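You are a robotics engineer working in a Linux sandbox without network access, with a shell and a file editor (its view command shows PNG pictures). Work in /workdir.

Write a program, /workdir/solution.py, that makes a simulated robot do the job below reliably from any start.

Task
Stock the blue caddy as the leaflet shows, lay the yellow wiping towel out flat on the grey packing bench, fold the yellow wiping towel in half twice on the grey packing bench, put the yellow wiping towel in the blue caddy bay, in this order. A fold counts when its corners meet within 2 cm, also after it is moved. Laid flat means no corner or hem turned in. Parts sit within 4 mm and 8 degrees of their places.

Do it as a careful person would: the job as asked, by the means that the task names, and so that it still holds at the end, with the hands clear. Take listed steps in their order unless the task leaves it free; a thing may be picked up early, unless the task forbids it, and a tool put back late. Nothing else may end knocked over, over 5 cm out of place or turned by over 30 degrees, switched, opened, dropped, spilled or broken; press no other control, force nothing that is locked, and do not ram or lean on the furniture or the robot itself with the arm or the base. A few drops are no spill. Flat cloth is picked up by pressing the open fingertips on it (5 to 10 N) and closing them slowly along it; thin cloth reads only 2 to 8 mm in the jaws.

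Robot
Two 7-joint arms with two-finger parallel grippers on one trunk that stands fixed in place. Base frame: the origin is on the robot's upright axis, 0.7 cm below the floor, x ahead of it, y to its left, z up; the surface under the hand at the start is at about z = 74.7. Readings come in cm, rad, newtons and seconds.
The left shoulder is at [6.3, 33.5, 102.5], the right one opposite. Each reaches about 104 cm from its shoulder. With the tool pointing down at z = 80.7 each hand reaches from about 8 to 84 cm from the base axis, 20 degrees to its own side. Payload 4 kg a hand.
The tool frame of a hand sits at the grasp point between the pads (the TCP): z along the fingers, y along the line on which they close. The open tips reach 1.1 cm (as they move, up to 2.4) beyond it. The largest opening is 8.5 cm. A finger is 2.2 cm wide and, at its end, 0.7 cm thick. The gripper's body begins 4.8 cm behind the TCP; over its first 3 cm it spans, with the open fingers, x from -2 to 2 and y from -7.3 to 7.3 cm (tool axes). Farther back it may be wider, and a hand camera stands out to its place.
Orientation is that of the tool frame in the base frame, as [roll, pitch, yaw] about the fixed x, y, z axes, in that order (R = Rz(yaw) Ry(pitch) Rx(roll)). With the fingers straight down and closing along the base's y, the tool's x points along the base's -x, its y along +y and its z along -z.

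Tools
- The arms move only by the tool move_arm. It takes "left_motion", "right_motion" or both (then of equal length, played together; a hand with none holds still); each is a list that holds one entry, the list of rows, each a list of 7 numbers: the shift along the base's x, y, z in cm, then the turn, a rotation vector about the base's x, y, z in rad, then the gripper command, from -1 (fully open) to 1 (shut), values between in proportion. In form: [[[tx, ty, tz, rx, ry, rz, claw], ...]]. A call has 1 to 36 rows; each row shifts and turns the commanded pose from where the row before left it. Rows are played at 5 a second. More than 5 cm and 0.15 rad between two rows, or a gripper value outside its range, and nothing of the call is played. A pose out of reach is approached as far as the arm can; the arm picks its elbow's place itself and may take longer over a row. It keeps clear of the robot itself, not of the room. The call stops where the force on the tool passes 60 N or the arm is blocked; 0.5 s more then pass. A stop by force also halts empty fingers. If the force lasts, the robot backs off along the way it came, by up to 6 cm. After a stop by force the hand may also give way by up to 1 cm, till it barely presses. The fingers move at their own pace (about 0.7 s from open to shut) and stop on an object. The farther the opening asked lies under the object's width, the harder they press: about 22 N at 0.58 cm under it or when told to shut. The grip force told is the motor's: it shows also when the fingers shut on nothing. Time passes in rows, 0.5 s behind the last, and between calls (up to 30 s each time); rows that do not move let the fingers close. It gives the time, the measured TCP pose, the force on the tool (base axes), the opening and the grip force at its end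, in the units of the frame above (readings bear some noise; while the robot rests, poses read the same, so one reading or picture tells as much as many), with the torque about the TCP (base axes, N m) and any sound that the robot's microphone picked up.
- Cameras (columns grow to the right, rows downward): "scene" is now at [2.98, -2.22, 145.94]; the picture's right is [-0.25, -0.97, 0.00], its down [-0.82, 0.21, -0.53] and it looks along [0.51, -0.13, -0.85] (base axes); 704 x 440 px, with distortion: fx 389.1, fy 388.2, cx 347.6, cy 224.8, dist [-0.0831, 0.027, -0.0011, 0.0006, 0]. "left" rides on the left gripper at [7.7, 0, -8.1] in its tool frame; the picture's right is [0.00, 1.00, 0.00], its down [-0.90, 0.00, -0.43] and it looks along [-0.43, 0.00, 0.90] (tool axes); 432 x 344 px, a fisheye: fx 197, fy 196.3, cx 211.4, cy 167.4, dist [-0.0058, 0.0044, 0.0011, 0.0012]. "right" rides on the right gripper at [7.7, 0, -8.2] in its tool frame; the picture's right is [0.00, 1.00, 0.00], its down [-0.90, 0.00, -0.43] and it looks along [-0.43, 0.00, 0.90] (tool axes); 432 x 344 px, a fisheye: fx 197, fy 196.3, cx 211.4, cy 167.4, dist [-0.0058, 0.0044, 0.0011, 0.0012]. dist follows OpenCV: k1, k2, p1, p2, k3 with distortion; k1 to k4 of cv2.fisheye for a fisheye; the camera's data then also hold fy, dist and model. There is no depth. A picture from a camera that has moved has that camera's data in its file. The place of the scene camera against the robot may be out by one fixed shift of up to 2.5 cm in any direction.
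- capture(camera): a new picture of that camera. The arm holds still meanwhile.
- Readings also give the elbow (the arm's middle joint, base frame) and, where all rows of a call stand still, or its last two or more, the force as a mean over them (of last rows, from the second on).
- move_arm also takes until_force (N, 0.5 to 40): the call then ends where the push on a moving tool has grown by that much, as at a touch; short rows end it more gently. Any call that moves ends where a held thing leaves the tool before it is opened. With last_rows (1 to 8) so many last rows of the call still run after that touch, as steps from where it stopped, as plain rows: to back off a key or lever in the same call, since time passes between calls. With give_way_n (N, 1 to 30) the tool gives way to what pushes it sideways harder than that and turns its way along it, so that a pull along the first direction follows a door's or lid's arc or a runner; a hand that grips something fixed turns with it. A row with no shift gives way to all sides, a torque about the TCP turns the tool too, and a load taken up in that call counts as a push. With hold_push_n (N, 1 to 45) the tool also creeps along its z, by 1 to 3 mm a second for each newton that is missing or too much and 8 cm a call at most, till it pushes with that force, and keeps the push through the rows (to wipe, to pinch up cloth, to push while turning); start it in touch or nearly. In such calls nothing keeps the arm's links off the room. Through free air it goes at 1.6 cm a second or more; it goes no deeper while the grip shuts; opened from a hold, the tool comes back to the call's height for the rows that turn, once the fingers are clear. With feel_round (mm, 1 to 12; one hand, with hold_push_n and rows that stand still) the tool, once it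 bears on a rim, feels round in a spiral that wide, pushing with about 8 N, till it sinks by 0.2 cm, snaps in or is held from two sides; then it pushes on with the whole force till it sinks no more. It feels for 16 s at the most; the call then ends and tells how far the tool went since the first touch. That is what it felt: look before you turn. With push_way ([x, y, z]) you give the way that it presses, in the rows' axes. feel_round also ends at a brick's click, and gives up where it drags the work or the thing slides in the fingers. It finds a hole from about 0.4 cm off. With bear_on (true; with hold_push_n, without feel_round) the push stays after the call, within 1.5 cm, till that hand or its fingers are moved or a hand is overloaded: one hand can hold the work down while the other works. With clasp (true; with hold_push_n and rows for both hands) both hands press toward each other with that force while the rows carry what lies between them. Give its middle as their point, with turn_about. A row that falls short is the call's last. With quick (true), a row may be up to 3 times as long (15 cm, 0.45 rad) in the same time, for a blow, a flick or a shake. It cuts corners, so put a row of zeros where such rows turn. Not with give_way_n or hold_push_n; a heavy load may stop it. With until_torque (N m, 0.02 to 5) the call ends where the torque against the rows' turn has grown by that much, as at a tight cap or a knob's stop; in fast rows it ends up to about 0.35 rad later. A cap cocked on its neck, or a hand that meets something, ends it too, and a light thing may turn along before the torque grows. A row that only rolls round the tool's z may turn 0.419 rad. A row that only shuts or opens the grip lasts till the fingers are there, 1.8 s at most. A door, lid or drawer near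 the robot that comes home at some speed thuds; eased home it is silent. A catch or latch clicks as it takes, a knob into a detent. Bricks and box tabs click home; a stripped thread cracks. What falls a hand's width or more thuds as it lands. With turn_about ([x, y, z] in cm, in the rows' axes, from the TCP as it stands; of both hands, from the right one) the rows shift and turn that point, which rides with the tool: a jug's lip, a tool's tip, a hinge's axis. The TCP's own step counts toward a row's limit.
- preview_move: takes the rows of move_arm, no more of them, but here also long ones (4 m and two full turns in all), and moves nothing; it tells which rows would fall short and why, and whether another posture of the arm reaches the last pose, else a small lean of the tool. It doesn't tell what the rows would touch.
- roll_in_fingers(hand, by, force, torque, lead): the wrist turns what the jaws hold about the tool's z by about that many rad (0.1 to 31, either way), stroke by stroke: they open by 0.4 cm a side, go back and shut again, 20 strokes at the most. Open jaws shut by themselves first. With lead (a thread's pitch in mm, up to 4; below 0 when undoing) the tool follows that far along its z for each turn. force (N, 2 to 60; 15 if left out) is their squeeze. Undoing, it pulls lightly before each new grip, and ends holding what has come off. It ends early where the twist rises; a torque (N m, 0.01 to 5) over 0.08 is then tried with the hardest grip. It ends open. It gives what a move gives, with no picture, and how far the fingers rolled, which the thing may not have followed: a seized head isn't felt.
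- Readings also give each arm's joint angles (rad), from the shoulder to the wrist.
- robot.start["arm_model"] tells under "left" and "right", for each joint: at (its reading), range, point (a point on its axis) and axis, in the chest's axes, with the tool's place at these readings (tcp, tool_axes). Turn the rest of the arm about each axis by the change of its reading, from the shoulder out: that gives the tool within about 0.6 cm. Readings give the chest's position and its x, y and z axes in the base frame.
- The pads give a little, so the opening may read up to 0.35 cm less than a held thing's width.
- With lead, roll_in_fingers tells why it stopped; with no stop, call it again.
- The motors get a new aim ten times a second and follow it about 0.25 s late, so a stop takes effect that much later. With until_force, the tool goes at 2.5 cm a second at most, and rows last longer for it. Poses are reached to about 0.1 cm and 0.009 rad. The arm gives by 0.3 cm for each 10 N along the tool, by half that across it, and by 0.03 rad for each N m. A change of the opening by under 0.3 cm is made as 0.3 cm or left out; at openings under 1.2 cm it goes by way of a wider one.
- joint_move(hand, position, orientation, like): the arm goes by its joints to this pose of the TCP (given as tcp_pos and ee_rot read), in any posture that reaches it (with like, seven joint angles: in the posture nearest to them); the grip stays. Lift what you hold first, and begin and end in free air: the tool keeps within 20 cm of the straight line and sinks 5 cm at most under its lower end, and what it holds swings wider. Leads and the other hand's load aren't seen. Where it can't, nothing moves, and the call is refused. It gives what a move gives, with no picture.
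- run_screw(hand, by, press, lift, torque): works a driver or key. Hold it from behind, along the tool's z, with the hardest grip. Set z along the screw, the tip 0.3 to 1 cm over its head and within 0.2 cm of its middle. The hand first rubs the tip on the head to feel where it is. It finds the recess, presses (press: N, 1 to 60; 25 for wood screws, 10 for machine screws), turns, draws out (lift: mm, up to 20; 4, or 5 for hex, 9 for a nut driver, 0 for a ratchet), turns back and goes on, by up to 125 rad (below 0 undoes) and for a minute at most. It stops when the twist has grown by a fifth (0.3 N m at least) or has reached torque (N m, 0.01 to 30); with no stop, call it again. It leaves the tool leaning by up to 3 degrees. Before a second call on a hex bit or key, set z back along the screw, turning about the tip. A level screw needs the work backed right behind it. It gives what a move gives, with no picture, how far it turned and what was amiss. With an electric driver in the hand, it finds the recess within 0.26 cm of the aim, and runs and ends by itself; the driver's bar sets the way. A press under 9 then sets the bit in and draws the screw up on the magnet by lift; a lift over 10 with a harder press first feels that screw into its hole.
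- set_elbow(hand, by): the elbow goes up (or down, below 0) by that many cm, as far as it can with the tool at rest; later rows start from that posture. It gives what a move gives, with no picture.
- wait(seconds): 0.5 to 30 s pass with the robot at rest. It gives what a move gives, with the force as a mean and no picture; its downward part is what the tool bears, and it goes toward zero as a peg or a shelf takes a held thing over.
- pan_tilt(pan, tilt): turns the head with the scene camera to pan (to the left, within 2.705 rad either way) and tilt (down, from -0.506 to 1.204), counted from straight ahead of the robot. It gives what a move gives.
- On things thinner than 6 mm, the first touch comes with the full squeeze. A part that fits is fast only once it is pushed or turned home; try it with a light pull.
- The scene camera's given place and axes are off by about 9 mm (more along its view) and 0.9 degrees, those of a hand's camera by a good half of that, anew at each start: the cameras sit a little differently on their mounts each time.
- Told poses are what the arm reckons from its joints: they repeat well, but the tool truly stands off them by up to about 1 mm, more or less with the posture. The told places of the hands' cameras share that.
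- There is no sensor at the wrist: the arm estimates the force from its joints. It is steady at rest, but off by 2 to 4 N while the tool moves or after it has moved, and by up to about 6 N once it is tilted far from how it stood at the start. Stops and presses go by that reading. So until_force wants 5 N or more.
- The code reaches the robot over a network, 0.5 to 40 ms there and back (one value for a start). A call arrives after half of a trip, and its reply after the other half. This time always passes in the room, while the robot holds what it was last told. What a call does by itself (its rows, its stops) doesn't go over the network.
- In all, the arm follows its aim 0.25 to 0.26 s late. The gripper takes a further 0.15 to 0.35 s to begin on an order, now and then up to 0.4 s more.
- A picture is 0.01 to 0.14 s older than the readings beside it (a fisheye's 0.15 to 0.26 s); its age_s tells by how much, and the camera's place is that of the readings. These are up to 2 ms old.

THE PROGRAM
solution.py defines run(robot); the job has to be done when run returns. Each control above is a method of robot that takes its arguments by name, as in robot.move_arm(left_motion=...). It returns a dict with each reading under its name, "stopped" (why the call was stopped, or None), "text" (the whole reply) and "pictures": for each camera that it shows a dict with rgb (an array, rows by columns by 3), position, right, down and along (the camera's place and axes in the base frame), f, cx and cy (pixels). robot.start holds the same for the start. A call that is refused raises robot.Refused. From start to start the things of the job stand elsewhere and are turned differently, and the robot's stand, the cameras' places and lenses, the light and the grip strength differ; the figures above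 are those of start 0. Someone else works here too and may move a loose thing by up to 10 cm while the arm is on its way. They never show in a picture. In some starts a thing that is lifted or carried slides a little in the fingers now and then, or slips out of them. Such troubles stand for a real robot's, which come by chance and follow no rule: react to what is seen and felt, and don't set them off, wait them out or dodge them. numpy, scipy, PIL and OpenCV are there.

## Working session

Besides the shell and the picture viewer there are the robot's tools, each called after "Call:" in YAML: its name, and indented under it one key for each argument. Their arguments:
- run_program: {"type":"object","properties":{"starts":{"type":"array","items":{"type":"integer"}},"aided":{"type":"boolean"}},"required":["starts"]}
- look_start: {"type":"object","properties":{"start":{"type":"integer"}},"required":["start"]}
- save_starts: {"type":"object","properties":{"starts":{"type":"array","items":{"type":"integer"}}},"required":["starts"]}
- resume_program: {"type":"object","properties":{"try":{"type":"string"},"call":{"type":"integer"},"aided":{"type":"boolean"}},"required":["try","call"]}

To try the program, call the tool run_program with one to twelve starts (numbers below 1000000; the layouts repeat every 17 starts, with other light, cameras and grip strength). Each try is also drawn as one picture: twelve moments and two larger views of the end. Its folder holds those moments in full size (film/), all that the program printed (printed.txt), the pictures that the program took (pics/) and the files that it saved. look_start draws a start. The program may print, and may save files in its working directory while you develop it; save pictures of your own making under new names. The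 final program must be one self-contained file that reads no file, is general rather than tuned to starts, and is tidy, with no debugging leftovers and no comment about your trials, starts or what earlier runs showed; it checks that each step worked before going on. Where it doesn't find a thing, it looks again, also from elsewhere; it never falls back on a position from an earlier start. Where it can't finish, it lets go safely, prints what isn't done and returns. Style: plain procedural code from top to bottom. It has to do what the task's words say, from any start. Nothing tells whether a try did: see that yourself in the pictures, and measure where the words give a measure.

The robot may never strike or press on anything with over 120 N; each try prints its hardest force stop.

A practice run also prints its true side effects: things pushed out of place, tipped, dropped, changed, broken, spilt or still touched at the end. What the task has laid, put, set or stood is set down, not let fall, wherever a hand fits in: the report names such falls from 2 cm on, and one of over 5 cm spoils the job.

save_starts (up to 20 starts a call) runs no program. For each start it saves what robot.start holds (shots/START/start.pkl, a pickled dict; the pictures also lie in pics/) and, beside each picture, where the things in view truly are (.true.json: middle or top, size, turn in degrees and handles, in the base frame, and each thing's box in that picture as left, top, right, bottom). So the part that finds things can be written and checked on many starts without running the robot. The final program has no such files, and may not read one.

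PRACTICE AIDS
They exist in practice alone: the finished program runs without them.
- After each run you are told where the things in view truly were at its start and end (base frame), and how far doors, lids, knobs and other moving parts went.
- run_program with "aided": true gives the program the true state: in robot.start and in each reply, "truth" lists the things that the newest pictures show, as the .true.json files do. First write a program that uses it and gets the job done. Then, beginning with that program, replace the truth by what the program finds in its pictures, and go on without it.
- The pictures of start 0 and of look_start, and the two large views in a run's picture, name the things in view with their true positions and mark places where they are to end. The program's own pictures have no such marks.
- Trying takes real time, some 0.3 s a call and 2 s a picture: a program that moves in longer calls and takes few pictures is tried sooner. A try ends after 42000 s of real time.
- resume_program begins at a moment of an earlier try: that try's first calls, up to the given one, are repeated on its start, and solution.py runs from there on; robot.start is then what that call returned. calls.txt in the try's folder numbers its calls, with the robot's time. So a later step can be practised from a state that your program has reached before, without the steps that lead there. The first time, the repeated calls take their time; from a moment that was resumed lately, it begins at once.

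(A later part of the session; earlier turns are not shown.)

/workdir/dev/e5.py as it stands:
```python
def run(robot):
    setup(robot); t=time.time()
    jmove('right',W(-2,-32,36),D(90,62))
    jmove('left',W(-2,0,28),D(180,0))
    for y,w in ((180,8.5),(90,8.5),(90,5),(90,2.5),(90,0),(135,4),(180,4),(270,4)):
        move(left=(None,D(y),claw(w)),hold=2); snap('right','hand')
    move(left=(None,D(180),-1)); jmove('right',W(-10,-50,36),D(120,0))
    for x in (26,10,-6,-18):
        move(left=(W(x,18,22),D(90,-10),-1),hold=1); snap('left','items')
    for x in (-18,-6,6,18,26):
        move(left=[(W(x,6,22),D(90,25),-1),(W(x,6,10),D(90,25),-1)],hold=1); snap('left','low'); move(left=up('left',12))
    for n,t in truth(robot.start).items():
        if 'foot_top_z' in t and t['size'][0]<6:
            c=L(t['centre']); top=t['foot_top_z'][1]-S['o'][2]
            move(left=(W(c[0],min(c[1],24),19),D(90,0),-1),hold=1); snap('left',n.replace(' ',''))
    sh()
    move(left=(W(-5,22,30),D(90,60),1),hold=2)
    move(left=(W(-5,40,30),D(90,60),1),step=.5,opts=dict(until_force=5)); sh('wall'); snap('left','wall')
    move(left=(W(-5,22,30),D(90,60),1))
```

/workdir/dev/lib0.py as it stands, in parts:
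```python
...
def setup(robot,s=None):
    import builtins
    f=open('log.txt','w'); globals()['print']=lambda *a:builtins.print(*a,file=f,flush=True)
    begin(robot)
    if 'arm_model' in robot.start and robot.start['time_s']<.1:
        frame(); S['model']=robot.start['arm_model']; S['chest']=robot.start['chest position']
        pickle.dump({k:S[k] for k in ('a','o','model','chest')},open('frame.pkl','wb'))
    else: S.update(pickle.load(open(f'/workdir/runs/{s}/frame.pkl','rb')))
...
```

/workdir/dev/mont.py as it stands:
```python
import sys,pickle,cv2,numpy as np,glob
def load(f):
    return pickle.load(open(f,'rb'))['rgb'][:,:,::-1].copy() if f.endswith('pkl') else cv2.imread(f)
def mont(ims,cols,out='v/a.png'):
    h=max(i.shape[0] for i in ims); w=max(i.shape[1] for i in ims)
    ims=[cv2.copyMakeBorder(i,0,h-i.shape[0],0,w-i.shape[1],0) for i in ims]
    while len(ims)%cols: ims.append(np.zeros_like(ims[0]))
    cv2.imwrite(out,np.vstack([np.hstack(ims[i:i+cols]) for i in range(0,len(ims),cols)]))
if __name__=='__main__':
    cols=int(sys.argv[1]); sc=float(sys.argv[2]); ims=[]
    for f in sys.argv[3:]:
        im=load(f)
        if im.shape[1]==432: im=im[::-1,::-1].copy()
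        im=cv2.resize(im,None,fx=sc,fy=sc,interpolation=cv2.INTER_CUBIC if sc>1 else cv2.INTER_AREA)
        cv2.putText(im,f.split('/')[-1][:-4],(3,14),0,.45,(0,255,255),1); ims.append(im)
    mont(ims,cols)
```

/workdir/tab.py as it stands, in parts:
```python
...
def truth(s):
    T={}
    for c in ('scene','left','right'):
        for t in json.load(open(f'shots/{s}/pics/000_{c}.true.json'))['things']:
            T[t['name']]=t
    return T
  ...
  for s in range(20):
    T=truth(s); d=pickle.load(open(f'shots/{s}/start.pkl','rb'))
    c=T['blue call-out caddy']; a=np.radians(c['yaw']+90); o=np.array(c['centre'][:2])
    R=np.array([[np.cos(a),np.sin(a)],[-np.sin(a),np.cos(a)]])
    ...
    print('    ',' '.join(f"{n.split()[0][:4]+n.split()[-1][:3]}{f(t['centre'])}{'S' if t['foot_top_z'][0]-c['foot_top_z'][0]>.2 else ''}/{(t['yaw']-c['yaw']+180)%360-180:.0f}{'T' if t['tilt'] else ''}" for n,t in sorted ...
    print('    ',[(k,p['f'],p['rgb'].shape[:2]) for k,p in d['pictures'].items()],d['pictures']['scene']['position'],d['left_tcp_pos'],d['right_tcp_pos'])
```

View /workdir/start0/pics/000_scene.png

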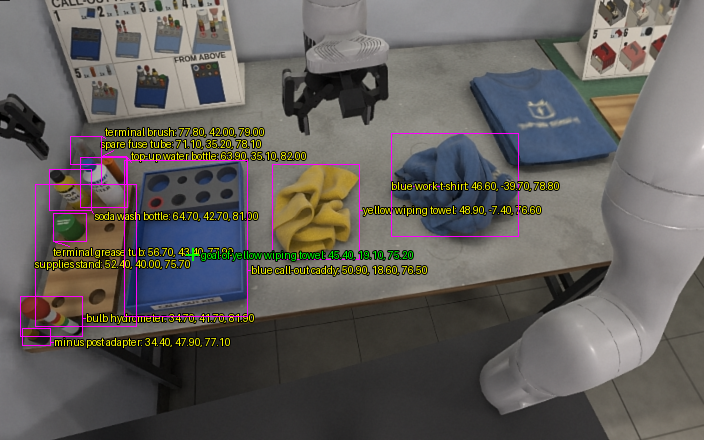

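```bash
cd /workdir && python3 - <<'E'
from tab import *
for s in range(17):
    T=truth(s); d=pickle.load(open(f'shots/{s}/start.pkl','rb'))
    c=T['blue call-out caddy']; a=np.radians(c['yaw']+90); o=np.array(c['centre'][:2])
    R=np.array([[np.cos(a),np.sin(a)],[-np.sin(a),np.cos(a)]])
    f=lambda p:tuple(np.round(R@(np.array(p[:2])-o),1).tolist())
    print(s,'yaw',c['yaw']+90,'L',f([6.3,33.5]),'R',f([6.3,-33.5]),' '.join(f"{n.split()[-1][:3] if 'adapter' not in n and 'bottle' not in n else n[:3]}{f(t['centre'])}{'S' if t['foot_top_z'][0]-c['foot_top_z'][0]>.2 else ''}".replace(' ','') for n,t in sorted(T.items()) if 'foot_top_z' in t and t['size'][0]<6))
d=pickle.load(open('shots/0/start.pkl','rb'))
print(d.keys()); print(d['arm_model'])
print({k:v for k,v in d['pictures']['left'].items() if k!='rgb'})
E
cat dev/e7.py; cat dev/e5.py
```

```text
0 yaw -5.0 L (-45.7, 11.0) R (-39.9, -55.8) hyd(-18.2,21.6) min(-19.0,27.8) plu(19.5,23.2) sod(11.6,25.2)S tub(18.7,18.3) bru(24.8,25.7) tub(3.6,25.2)S top(11.5,17.6)S
1 yaw -5.0 L (-42.0, 14.9) R (-36.1, -51.8) hyd(3.4,17.7)S min(10.3,25.2)S plu(-4.6,17.7)S sod(27.3,19.4) tub(-17.8,24.1) bru(-19.6,15.2) tub(20.2,22.4) top(11.4,17.8)S
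2 yaw 2.0 L (-46.7, 8.0) R (-49.1, -58.9) hyd(30.3,25.7) min(-19.1,29.1) plu(-4.5,17.8)S sod(11.2,17.3)S tub(-18.5,22.4) bru(-12.4,17.8)S tub(3.6,25.3)S top(30.9,17.6)
3 yaw -13.0 L (-49.4, 14.1) R (-34.4, -51.1) hyd(29.6,17.6) min(8.2,30.5) plu(-18.5,22.9) sod(11.4,25.3)S tub(-4.7,25.2)S bru(-12.6,17.6)S tub(3.4,25.3)S top(11.4,17.7)S
4 yaw 4.0 L (-45.1, 13.9) R (-49.8, -53.0) hyd(3.7,17.4)S min(-19.5,18.6) plu(22.2,11.2) sod(11.9,24.9)S tub(-4.2,25.2)S bru(-12.3,17.6)S tub(3.9,25.0)S top(11.7,17.3)S
5 yaw 13.0 L (-47.8, 13.8) R (-62.9, -51.5) hyd(21.4,28.6) min(-12.5,25.4)S plu(-4.5,17.8)S sod(22.5,12.6) tub(-17.9,17.3) bru(-18.0,25.6) tub(3.5,25.4)S top(11.5,17.8)S
6 yaw 8.0 L (-40.3, 5.7) R (-49.6, -60.7) hyd(4.1,26.5)S min(-18.7,22.1) plu(-4.5,17.7)S sod(11.5,25.3)S tub(24.5,9.8) bru(-18.3,15.0) tub(30.5,26.4) top(11.6,17.8)S
7 yaw -3.0 L (-41.7, 17.0) R (-38.2, -49.9) hyd(4.0,26.2)S min(-11.1,30.0) plu(-0.7,30.4) sod(11.6,25.2)S tub(-18.3,23.8) bru(-12.4,17.8)S tub(28.2,15.2) top(11.6,17.6)S
8 yaw 4.0 L (-46.8, 14.0) R (-51.5, -52.8) hyd(3.6,23.9)S min(20.2,21.7) plu(-17.2,14.0) sod(11.7,25.2)S tub(3.8,30.1) bru(-17.8,26.0) tub(28.4,21.2) top(11.7,17.6)S
9 yaw 0.0 L (-48.8, 7.4) R (-48.8, -59.6) hyd(28.2,16.8) min(1.9,30.5) plu(-4.6,17.7)S sod(32.7,10.7) tub(-18.1,29.9) bru(-19.1,17.5) tub(3.3,25.4)S top(11.4,17.8)S
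10 yaw 31.0 L (-41.2, 4.2) R (-75.7, -53.2) hyd(3.4,17.8)S min(-12.2,29.7) plu(23.2,10.7) sod(11.4,17.6)S tub(-4.7,25.4)S bru(-19.0,17.8) tub(3.4,25.4)S top(28.6,24.6)
11 yaw 11.0 L (-41.6, 15.7) R (-54.3, -50.0) hyd(4.2,17.3)S min(-15.2,29.8) plu(-12.0,24.8)S sod(20.3,26.0) tub(-3.9,24.8)S bru(-11.8,17.2)S tub(4.0,25.0)S top(29.1,16.2)
12 yaw 12.0 L (-43.9, 11.6) R (-57.8, -54.0) hyd(-4.9,25.7)S min(-18.4,14.0) plu(-4.4,17.7)S sod(3.4,25.6)S tub(21.3,25.1) bru(-18.0,25.2) tub(29.8,17.2) top(11.5,17.6)S
13 yaw 12.0 L (-38.8, -2.1) R (-52.7, -67.6) hyd(3.6,17.6)S min(-16.8,29.4) plu(-18.5,20.0) sod(21.8,14.1) tub(-4.3,25.4)S bru(-12.4,17.8)S tub(3.6,25.3)S top(33.4,18.3)
14 yaw 8.0 L (-35.1, 13.0) R (-44.5, -53.3) hyd(3.5,17.7)S min(-2.9,30.4) plu(-17.3,24.9) sod(19.5,20.3) tub(-4.5,25.3)S bru(-19.5,15.3) tub(3.4,25.3)S top(27.4,18.1)
15 yaw -8.0 L (-54.6, 15.9) R (-45.3, -50.5) hyd(3.4,17.6)S min(-19.0,22.1) plu(22.8,27.0) sod(28.1,25.2) tub(-16.0,30.0) bru(-18.5,15.2) tub(3.3,25.3)S top(11.3,17.8)S
16 yaw 1.0 L (-44.0, 12.5) R (-45.2, -54.5) hyd(3.5,17.7)S min(-14.6,30.1) plu(-4.5,17.8)S sod(31.1,13.4) tub(-18.5,17.3) bru(12.1,24.8)S tub(3.5,25.3)S top(11.5,17.7)S
dict_keys(['stopped', 'text', 'time_s', 'left_tcp_pos', 'left_ee_rot', 'left_wrist_force', 'left_torque', 'left_grip_width', 'left_gripper_force', 'left_joint angles', 'left_elbow', 'right_tcp_pos', 'right_ee_rot', 'right_wrist_force', 'right_torque', 'right_grip_width', 'right_gripper_force', 'right_joint angles', 'right_elbow', 'chest position', 'chest axes', 'head pan, tilt', 'pictures', 'arm_model'])
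{'left': {'at': [0.55728, 0.45658, 1.00653, 1.45805, -0.38711, 1.4371, -2.69025], 'range': [[-3.05433, 3.05433], [-2.19911, 2.19911], [-3.05433, 3.05433], [0.03491, 2.53073], [-3.05433, 3.05433], [-2.04204, 2.04204], [-3.05433, 3.05433]], 'point': [[6.0, 33.0, -12.84], [6.28, 33.46, 0.0], [14.49, 29.09, 18.88], [22.6, 23.64, 37.53], [41.4, 32.15, 34.51], [50.84, 36.73, 33.1], [50.86, 36.69, 16.36]], 'axis': [[0.0, 0.0, -1.0], [0.5288, 0.8487, 0.0], [0.3742, -0.2332, 0.8976], [-0.3609, 0.855, 0.3726], [0.8909, 0.4342, -0.1333], [-0.4383, 0.8988, -0.0017], [0.0007, -0.0015, -1.0]], 'slides': [False, False, False, False, False, False, False], 'tcp': [50.87, 36.67, 2.15], 'tool_axes': [[-1.0, -0.0024, -0.0007], [-0.0024, 1.0, -0.0015], [0.0007, -0.0015, -1.0]]}, 'right': {'at': [0.07941, 0.37699, -0.62099, 1.42785, 0.21921, 1.40499, 2.43875], 'range': [[-3.05433, 3.05433], [-2.19911, 2.19911], [-3.05433, 3.05433], [0.03491, 2.53073], [-3.05433, 3.05433], [-2.04204, 2.04204], [-3.05433, 3.05433]], 'point': [[6.0, -33.0, -12.84], [6.04, -33.54, 0.0], [13.81, -33.56, 19.56], [21.15, -32.45, 39.26], [36.46, -18.68, 35.98], [44.42, -11.91, 34.24], [44.43, -11.89, 17.49]], 'axis': [[0.0, 0.0, 1.0], [-0.0792, 0.9969, 0.0], [-0.367, -0.0292, -0.9298], [-0.6037, 0.7679, 0.2142], [-0.7528, -0.6375, 0.1639], [-0.6463, 0.7631, -0.0003], [-0.0011, -0.0005, 1.0]], 'slides': [False, False, False, False, False, False, False], 'tcp': [44.44, -11.88, 3.29], 'tool_axes': [[-1.0, 0.0001, -0.0011], [0.0001, 1.0, 0.0005], [0.0011, 0.0005, -1.0]]}}
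{'position': array([ 43.18,  36.7 , 112.82]), 'right': array([-0.003 ,  1.    , -0.0013]), 'down': array([0.9034, 0.0032, 0.4288]), 'along': array([ 0.4288, -0.    , -0.9034]), 'f': 197.0, 'cx': 211.4, 'cy': 167.4, 'fy': 196.3, 'dist': array([-0.0058,  0.0044,  0.0011,  0.0012]), 'model': 'fisheye', 'age_s': 0.175}
def run(robot):
    setup(robot); rng=np.random.default_rng(0); D_=[]
    jmove('right',W(-12,-62,36),D(150,0))
    for h,y0,sw in (('left',-12,.6),('left',-12,0),('right',-55,0)):
        if h=='right': jmove('left',W(0,5,30),D(180,0),.3)
        jmove(h,W(0,y0,30),D(180,0),sw)
        yaw=180
        for i in range(24):
            p0,R0=pose(h); q0=S['r'][h+'_joint angles']
            k=i%4
            p=W(rng.uniform(-10,15),y0+rng.uniform(-12,12),rng.uniform(22,32)) if k in (0,2) else p0
            if k in (1,2): yaw=np.clip(yaw+rng.uniform(-120,120),80,280)
            R=D(yaw,rng.uniform(-25,25) if k==2 else 0) if k in (1,2) else R0
            r=move(**{h:(p,R,-1)},hold=10 if k==3 else 0)
            D_.append((h,k,q0,p0,R0,p,R,r[h+'_joint angles'],r[h+'_elbow'],pose(h),r['time_s']))
    for by in (-3,3,3,-6):
        r=call('set_elbow',hand='left',by=by); print(by,r['left_elbow'],r['left_joint angles'],r['left_tcp_pos'])
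    for sw in (.8,0,-.4):
        t=S['r']['time_s']; r=jmove('left',*pose('left'),sw); print(sw,r['left_elbow'],r['left_joint angles'],r['left_tcp_pos'],r['time_s']-t)
    pickle.dump(D_,open('null.pkl','wb'))
def run(robot):
    setup(robot); t=time.time()
    jmove('right',W(-2,-32,36),D(90,62))
    jmove('left',W(-2,0,28),D(180,0))
    for y,w in ((180,8.5),(90,8.5),(90,5),(90,2.5),(90,0),(135,4),(180,4),(270,4)):
        move(left=(None,D(y),claw(w)),hold=2); snap('right','hand')
    move(left=(None,D(180),-1)); jmove('right',W(-10,-50,36),D(120,0))
    for x in (26,10,-6,-18):
        move(left=(W(x,18,22),D(90,-10),-1),hold=1); snap('left','items')
    for x in (-18,-6,6,18,26):
        move(left=[(W(x,6,22),D(90,25),-1),(W(x,6,10),D(90,25),-1)],hold=1); snap('left','low'); move(left=up('left',12))
    for n,t in truth(robot.start).items():
        if 'foot_top_z' in t and t['size'][0]<6:
            c=L(t['centre']); top=t['foot_top_z'][1]-S['o'][2]
            move(left=(W(c[0],min(c[1],24),19),D(90,0),-1),hold=1); snap('left',n.replace(' ',''))
    sh()
    move(left=(W(-5,22,30),D(90,60),1),hold=2)
    move(left=(W(-5,40,30),D(90,60),1),step=.5,opts=dict(until_force=5)); sh('wall'); snap('left','wall')
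    move(left=(W(-5,22,30),D(90,60),1))
```

```bash
cd /workdir && ls runs runs/007_start0 runs/008* && python3 dev/mont.py 3 1 runs/007_start0/s008* runs/007_start0/s010* runs/007_start0/s013* runs/007_start0/s015* runs/007_start0/s001* runs/007_start0/s018*; python3 -c "
import json
T=json.load(open('shots/0/pics/000_scene.true.json'))
for t in T['things']: print(t)
print({k:v for k,v in T.items() if k!='things'})"
```

```text
runs:
002_start14
003_start0
004_start0
005_start0
006_start4
007_start0
007_start1
007_start16
007_start8
008_start13

runs/007_start0:
calls.txt
film
film.png
frame.pkl
log.txt
pics
printed.txt
s001_cal_left.pkl
s002_cal_left.pkl
s003_cal_left.pkl
s004_cal_left.pkl
s005_cal_left.pkl
s006_cal_left.pkl
s007_cal_left.pkl
s008_items_left.pkl
s009_items_left.pkl
s010_items_left.pkl
s011_items_left.pkl
s012_items_left.pkl
s013_mid_left.pkl
s014_mid_left.pkl
s015_mid_left.pkl
s016_mid_left.pkl
s017_low_left.pkl
s018_low_left.pkl
s019_low_left.pkl
s020_low_left.pkl
s021_low_left.pkl
s022_low_left.pkl
solution.py

runs/008_start13:
calls.txt
film
film.png
frame.pkl
log.txt
null.pkl
pics
printed.txt
solution.py
{'name': 'soda wash bottle', 'centre': [64.7, 42.7, 81.0], 'size': [4.0, 4.0, 11.5], 'yaw': -95.0, 'tilt': 0, 'foot_top_z': [75.2, 86.7], 'box': [49, 169, 91, 210]}
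{'name': 'top-up water bottle', 'centre': [63.9, 35.1, 82.0], 'size': [4.8, 4.8, 13.5], 'yaw': -95.0, 'tilt': 0, 'foot_top_z': [75.2, 88.7], 'box': [80, 157, 127, 207]}
{'name': 'terminal grease tub', 'centre': [56.7, 43.4, 77.9], 'size': [4.5, 4.5, 5.4], 'yaw': -95.0, 'tilt': 0, 'foot_top_z': [75.2, 80.6], 'box': [53, 213, 86, 241]}
{'name': 'bulb hydrometer', 'centre': [34.7, 41.7, 81.9], 'size': [3.6, 3.6, 14.4], 'yaw': 45.0, 'tilt': 0, 'foot_top_z': [74.7, 89.1], 'box': [20, 296, 82, 336]}
{'name': 'spare fuse tube', 'centre': [71.1, 35.2, 78.1], 'size': [2.7, 2.7, 6.7], 'yaw': 46.0, 'tilt': 0, 'foot_top_z': [74.7, 81.4], 'box': [101, 156, 126, 184]}
{'name': 'plus post adapter', 'centre': [72.3, 40.0, 77.1], 'size': [2.2, 2.2, 4.8], 'yaw': 159.0, 'tilt': 0, 'foot_top_z': [74.7, 79.5]}
{'name': 'minus post adapter', 'centre': [34.4, 47.9, 77.1], 'size': [2.2, 2.2, 4.8], 'yaw': 95.0, 'tilt': 0, 'foot_top_z': [74.7, 79.5], 'box': [22, 328, 50, 345]}
{'name': 'terminal brush', 'centre': [77.8, 42.0, 79.0], 'size': [3.0, 3.0, 8.6], 'yaw': -149.0, 'tilt': 0, 'foot_top_z': [74.7, 83.3], 'box': [70, 136, 101, 164]}
{'name': 'yellow wiping towel', 'centre': [48.9, -7.4, 76.6], 'corners': [[41.1, -12.8, 75.2], [56.8, -20.0, 75.0], [61.3, -10.3, 77.1], [40.2, -0.6, 77.5]], 'top_z': 81.6, 'own_corners': [[46.9, -11.0, 75.0], [39.0, -5.2, 75.0], [46.3, 1.5, 77.0], [56.8, -20.0, 75.0]], 'lies_open': 0.3, 'box': [272, 164, 359, 259]}
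{'name': 'grey packing bench', 'top': [66.8, -20.2, 74.7], 'size': [135.7, 78.0], 'yaw': -95.0}
{'name': 'blue caddy bay', 'top': [45.4, 19.1, 75.2], 'size': [21.2, 21.1], 'yaw': -95.0}
{'name': 'supplies stand', 'centre': [52.4, 40.0, 75.7], 'size': [14.4, 31.0, 1.9], 'yaw': -95.0, 'tilt': 0, 'foot_top_z': [74.7, 76.6], 'box': [35, 184, 136, 326]}
{'name': 'blue call-out caddy', 'centre': [50.9, 18.6, 76.5], 'size': [22.2, 33.0, 3.6], 'yaw': -95.0, 'tilt': 0, 'foot_top_z': [74.7, 78.3], 'box': [124, 160, 247, 316]}
{'name': 'blue work t-shirt', 'centre': [46.6, -39.7, 78.8], 'corners': [[35.4, -37.3, 77.7], [45.2, -53.7, 74.9], [58.2, -42.6, 75.8], [52.0, -26.3, 76.0]], 'top_z': 88.8, 'own_corners': [[52.2, -26.7, 74.9], [48.4, -39.9, 74.8], [39.7, -30.5, 75.0], [55.0, -33.5, 74.8]], 'lies_open': 0.13, 'neck': [44.4, -53.5, 75.6], 'box': [391, 133, 518, 236]}
{'time_s': 0.0}
```

View /workdir/v/a.png

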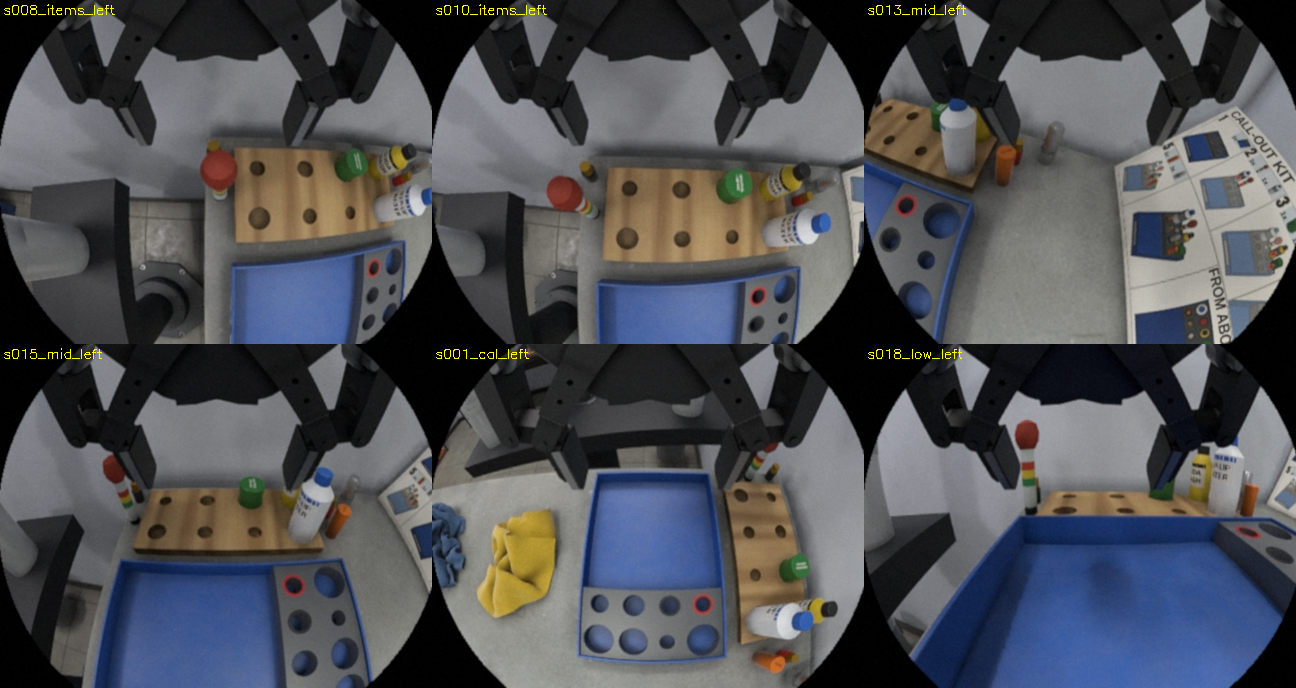

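```bash
cd /workdir && cat dev/e6.py | head -12; python3 -c "
import pickle,numpy as np
np.set_printoptions(precision=3,suppress=True,linewidth=150)
for k,v in pickle.load(open('dev/cal.pkl','rb')).items(): print(k,v)
for s in range(17):
    d=pickle.load(open(f'shots/{s}/start.pkl','rb')); print(s,d['left_tcp_pos'],d['right_tcp_pos'],d['left_ee_rot'][2],d['head pan, tilt'])
"; head -5 runs/007_start0/calls.txt; cat runs/008_start13/log.txt | tail -8 | cut -c1-200
```

```text
def run(robot):
    setup(robot); t=time.time()
    jmove('right',W(-12,-52,36),D(150,0))
    jmove('left',W(0,0,24),D(180,0)); snap('left','cal')
    for p,y,l in (((8,0,11),180,-20),((8,-2,11),130,-10),((10,-1,12),90,-20),((10,0,11),50,0),((8,-3,12),90,20),((6,0,12),180,20)):
        move(left=(W(*p),D(y,l),-1),hold=2); snap('left','cal')
    move(left=up('left',12))
    for x,y in ((-18,22),(-6,24),(8,24),(22,24),(30,14)):
        R=Rz(S['a'])@Ry(-np.radians(max(0,x)*.9))@down(np.pi/2,-.15)
        move(left=(W(x,y,20),R,-1),hold=2); snap('left','items')
    for x in (26,12,-2,-16):
        R=Rz(S['a'])@Ry(-np.radians(max(0,x)*.9))@down(np.pi/2,.3)
0 [-0.128  0.004  0.031 -0.    -0.188  0.248 -0.646 -0.001 -0.007  0.004]
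1 [-0.025 -0.026 -0.036  0.006 -0.091  0.036  0.787  0.004  0.002  0.002]
8 [ 0.048 -0.05  -0.005 -0.006 -0.315 -0.264  1.481  0.003 -0.001  0.017]
16 [-0.089  0.    -0.016 -0.002 -0.302 -0.356  0.562  0.001 -0.    -0.002]
14 [-0.061  0.069 -0.014  0.009 -0.653 -0.598 -0.531  0.008  0.004 -0.003]
0 [50.86, 36.66, 104.63] [44.45, -11.88, 105.78] -3.14 [-0.253, 1.016]
1 [51.86, 35.25, 100.47] [43.3, -15.59, 109.02] 3.141 [-0.408, 1.028]
2 [48.44, 48.59, 104.86] [45.57, -6.01, 102.28] 3.14 [-0.122, 0.956]
3 [51.02, 18.69, 104.25] [44.11, -12.97, 108.77] -3.14 [-0.401, 0.935]
4 [52.21, 40.52, 99.67] [45.4, -7.37, 106.49] 3.14 [-0.171, 0.96]
5 [43.08, 48.26, 107.01] [37.54, 2.13, 103.54] -3.14 [0.328, 0.857]
6 [49.27, 55.4, 99.57] [37.62, 0.13, 104.68] -3.142 [-0.016, 0.986]
7 [48.7, 24.1, 101.19] [44.8, -10.25, 104.73] -3.142 [-0.288, 1.126]
8 [44.34, 31.41, 107.38] [45.39, -7.65, 102.58] 3.14 [-0.141, 0.946]
9 [44.42, 44.25, 108.75] [53.36, -10.32, 100.21] 3.141 [-0.094, 0.955]
10 [43.59, 45.02, 109.52] [37.23, 5.44, 106.9] 3.14 [0.843, 0.869]
11 [48.55, 39.66, 101.35] [37.61, -0.58, 103.91] 3.141 [0.276, 0.878]
12 [51.88, 44.73, 102.15] [37.6, -0.41, 99.98] 3.142 [0.016, 0.951]
13 [35.92, 52.8, 108.72] [37.3, 4.87, 106.25] -3.14 [0.155, 0.976]
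14 [50.09, 51.44, 100.03] [37.59, 2.16, 104.71] -3.14 [-0.115, 1.038]
15 [50.56, 19.99, 99.33] [44.09, -12.91, 104.15] -3.141 [0.0, 0.885]
16 [50.86, 33.24, 104.13] [37.6, -1.96, 99.71] 3.139 [-0.195, 0.995]
1 9.6 s joint_move
2 17.3 s joint_move
3 17.4 s capture
4 19.1 s move_arm
5 19.1 s capture
-3 [22.11, 25.5, 140.7] [0.49, 0.419, 1.293, 1.656, -0.412, 1.379, 0.648] [42.72, 48.46, 103.53]
3 [17.01, 32.49, 143.1] [0.105, 0.255, 0.656, 1.646, -0.162, 1.295, 0.367] [42.73, 48.48, 103.54]
  NOTE set_elbow ['left hand out of reach, approached as far as the arm can: row 1']
3 [17.01, 32.49, 143.1] [0.106, 0.255, 0.656, 1.646, -0.162, 1.295, 0.367] [42.73, 48.47, 103.53]
-6 [26.91, 21.41, 137.09] [0.555, 0.59, 1.571, 1.658, -0.595, 1.497, 0.85] [42.73, 48.45, 103.53]
0.8 [17.7, 31.3, 142.91] [0.208, 0.274, 0.799, 1.651, -0.208, 1.3, 0.415] [42.72, 48.46, 103.48] 2.6999999999999886
0 [14.8, 37.11, 143.4] [-0.377, 0.232, 0.038, 1.63, -0.017, 1.279, 0.208] [42.68, 48.42, 103.41] 2.6999999999999886
-0.4 [13.6, 40.31, 143.19] [-0.707, 0.258, -0.386, 1.621, 0.091, 1.281, 0.094] [42.63, 48.44, 103.37] 1.700000000000017
```

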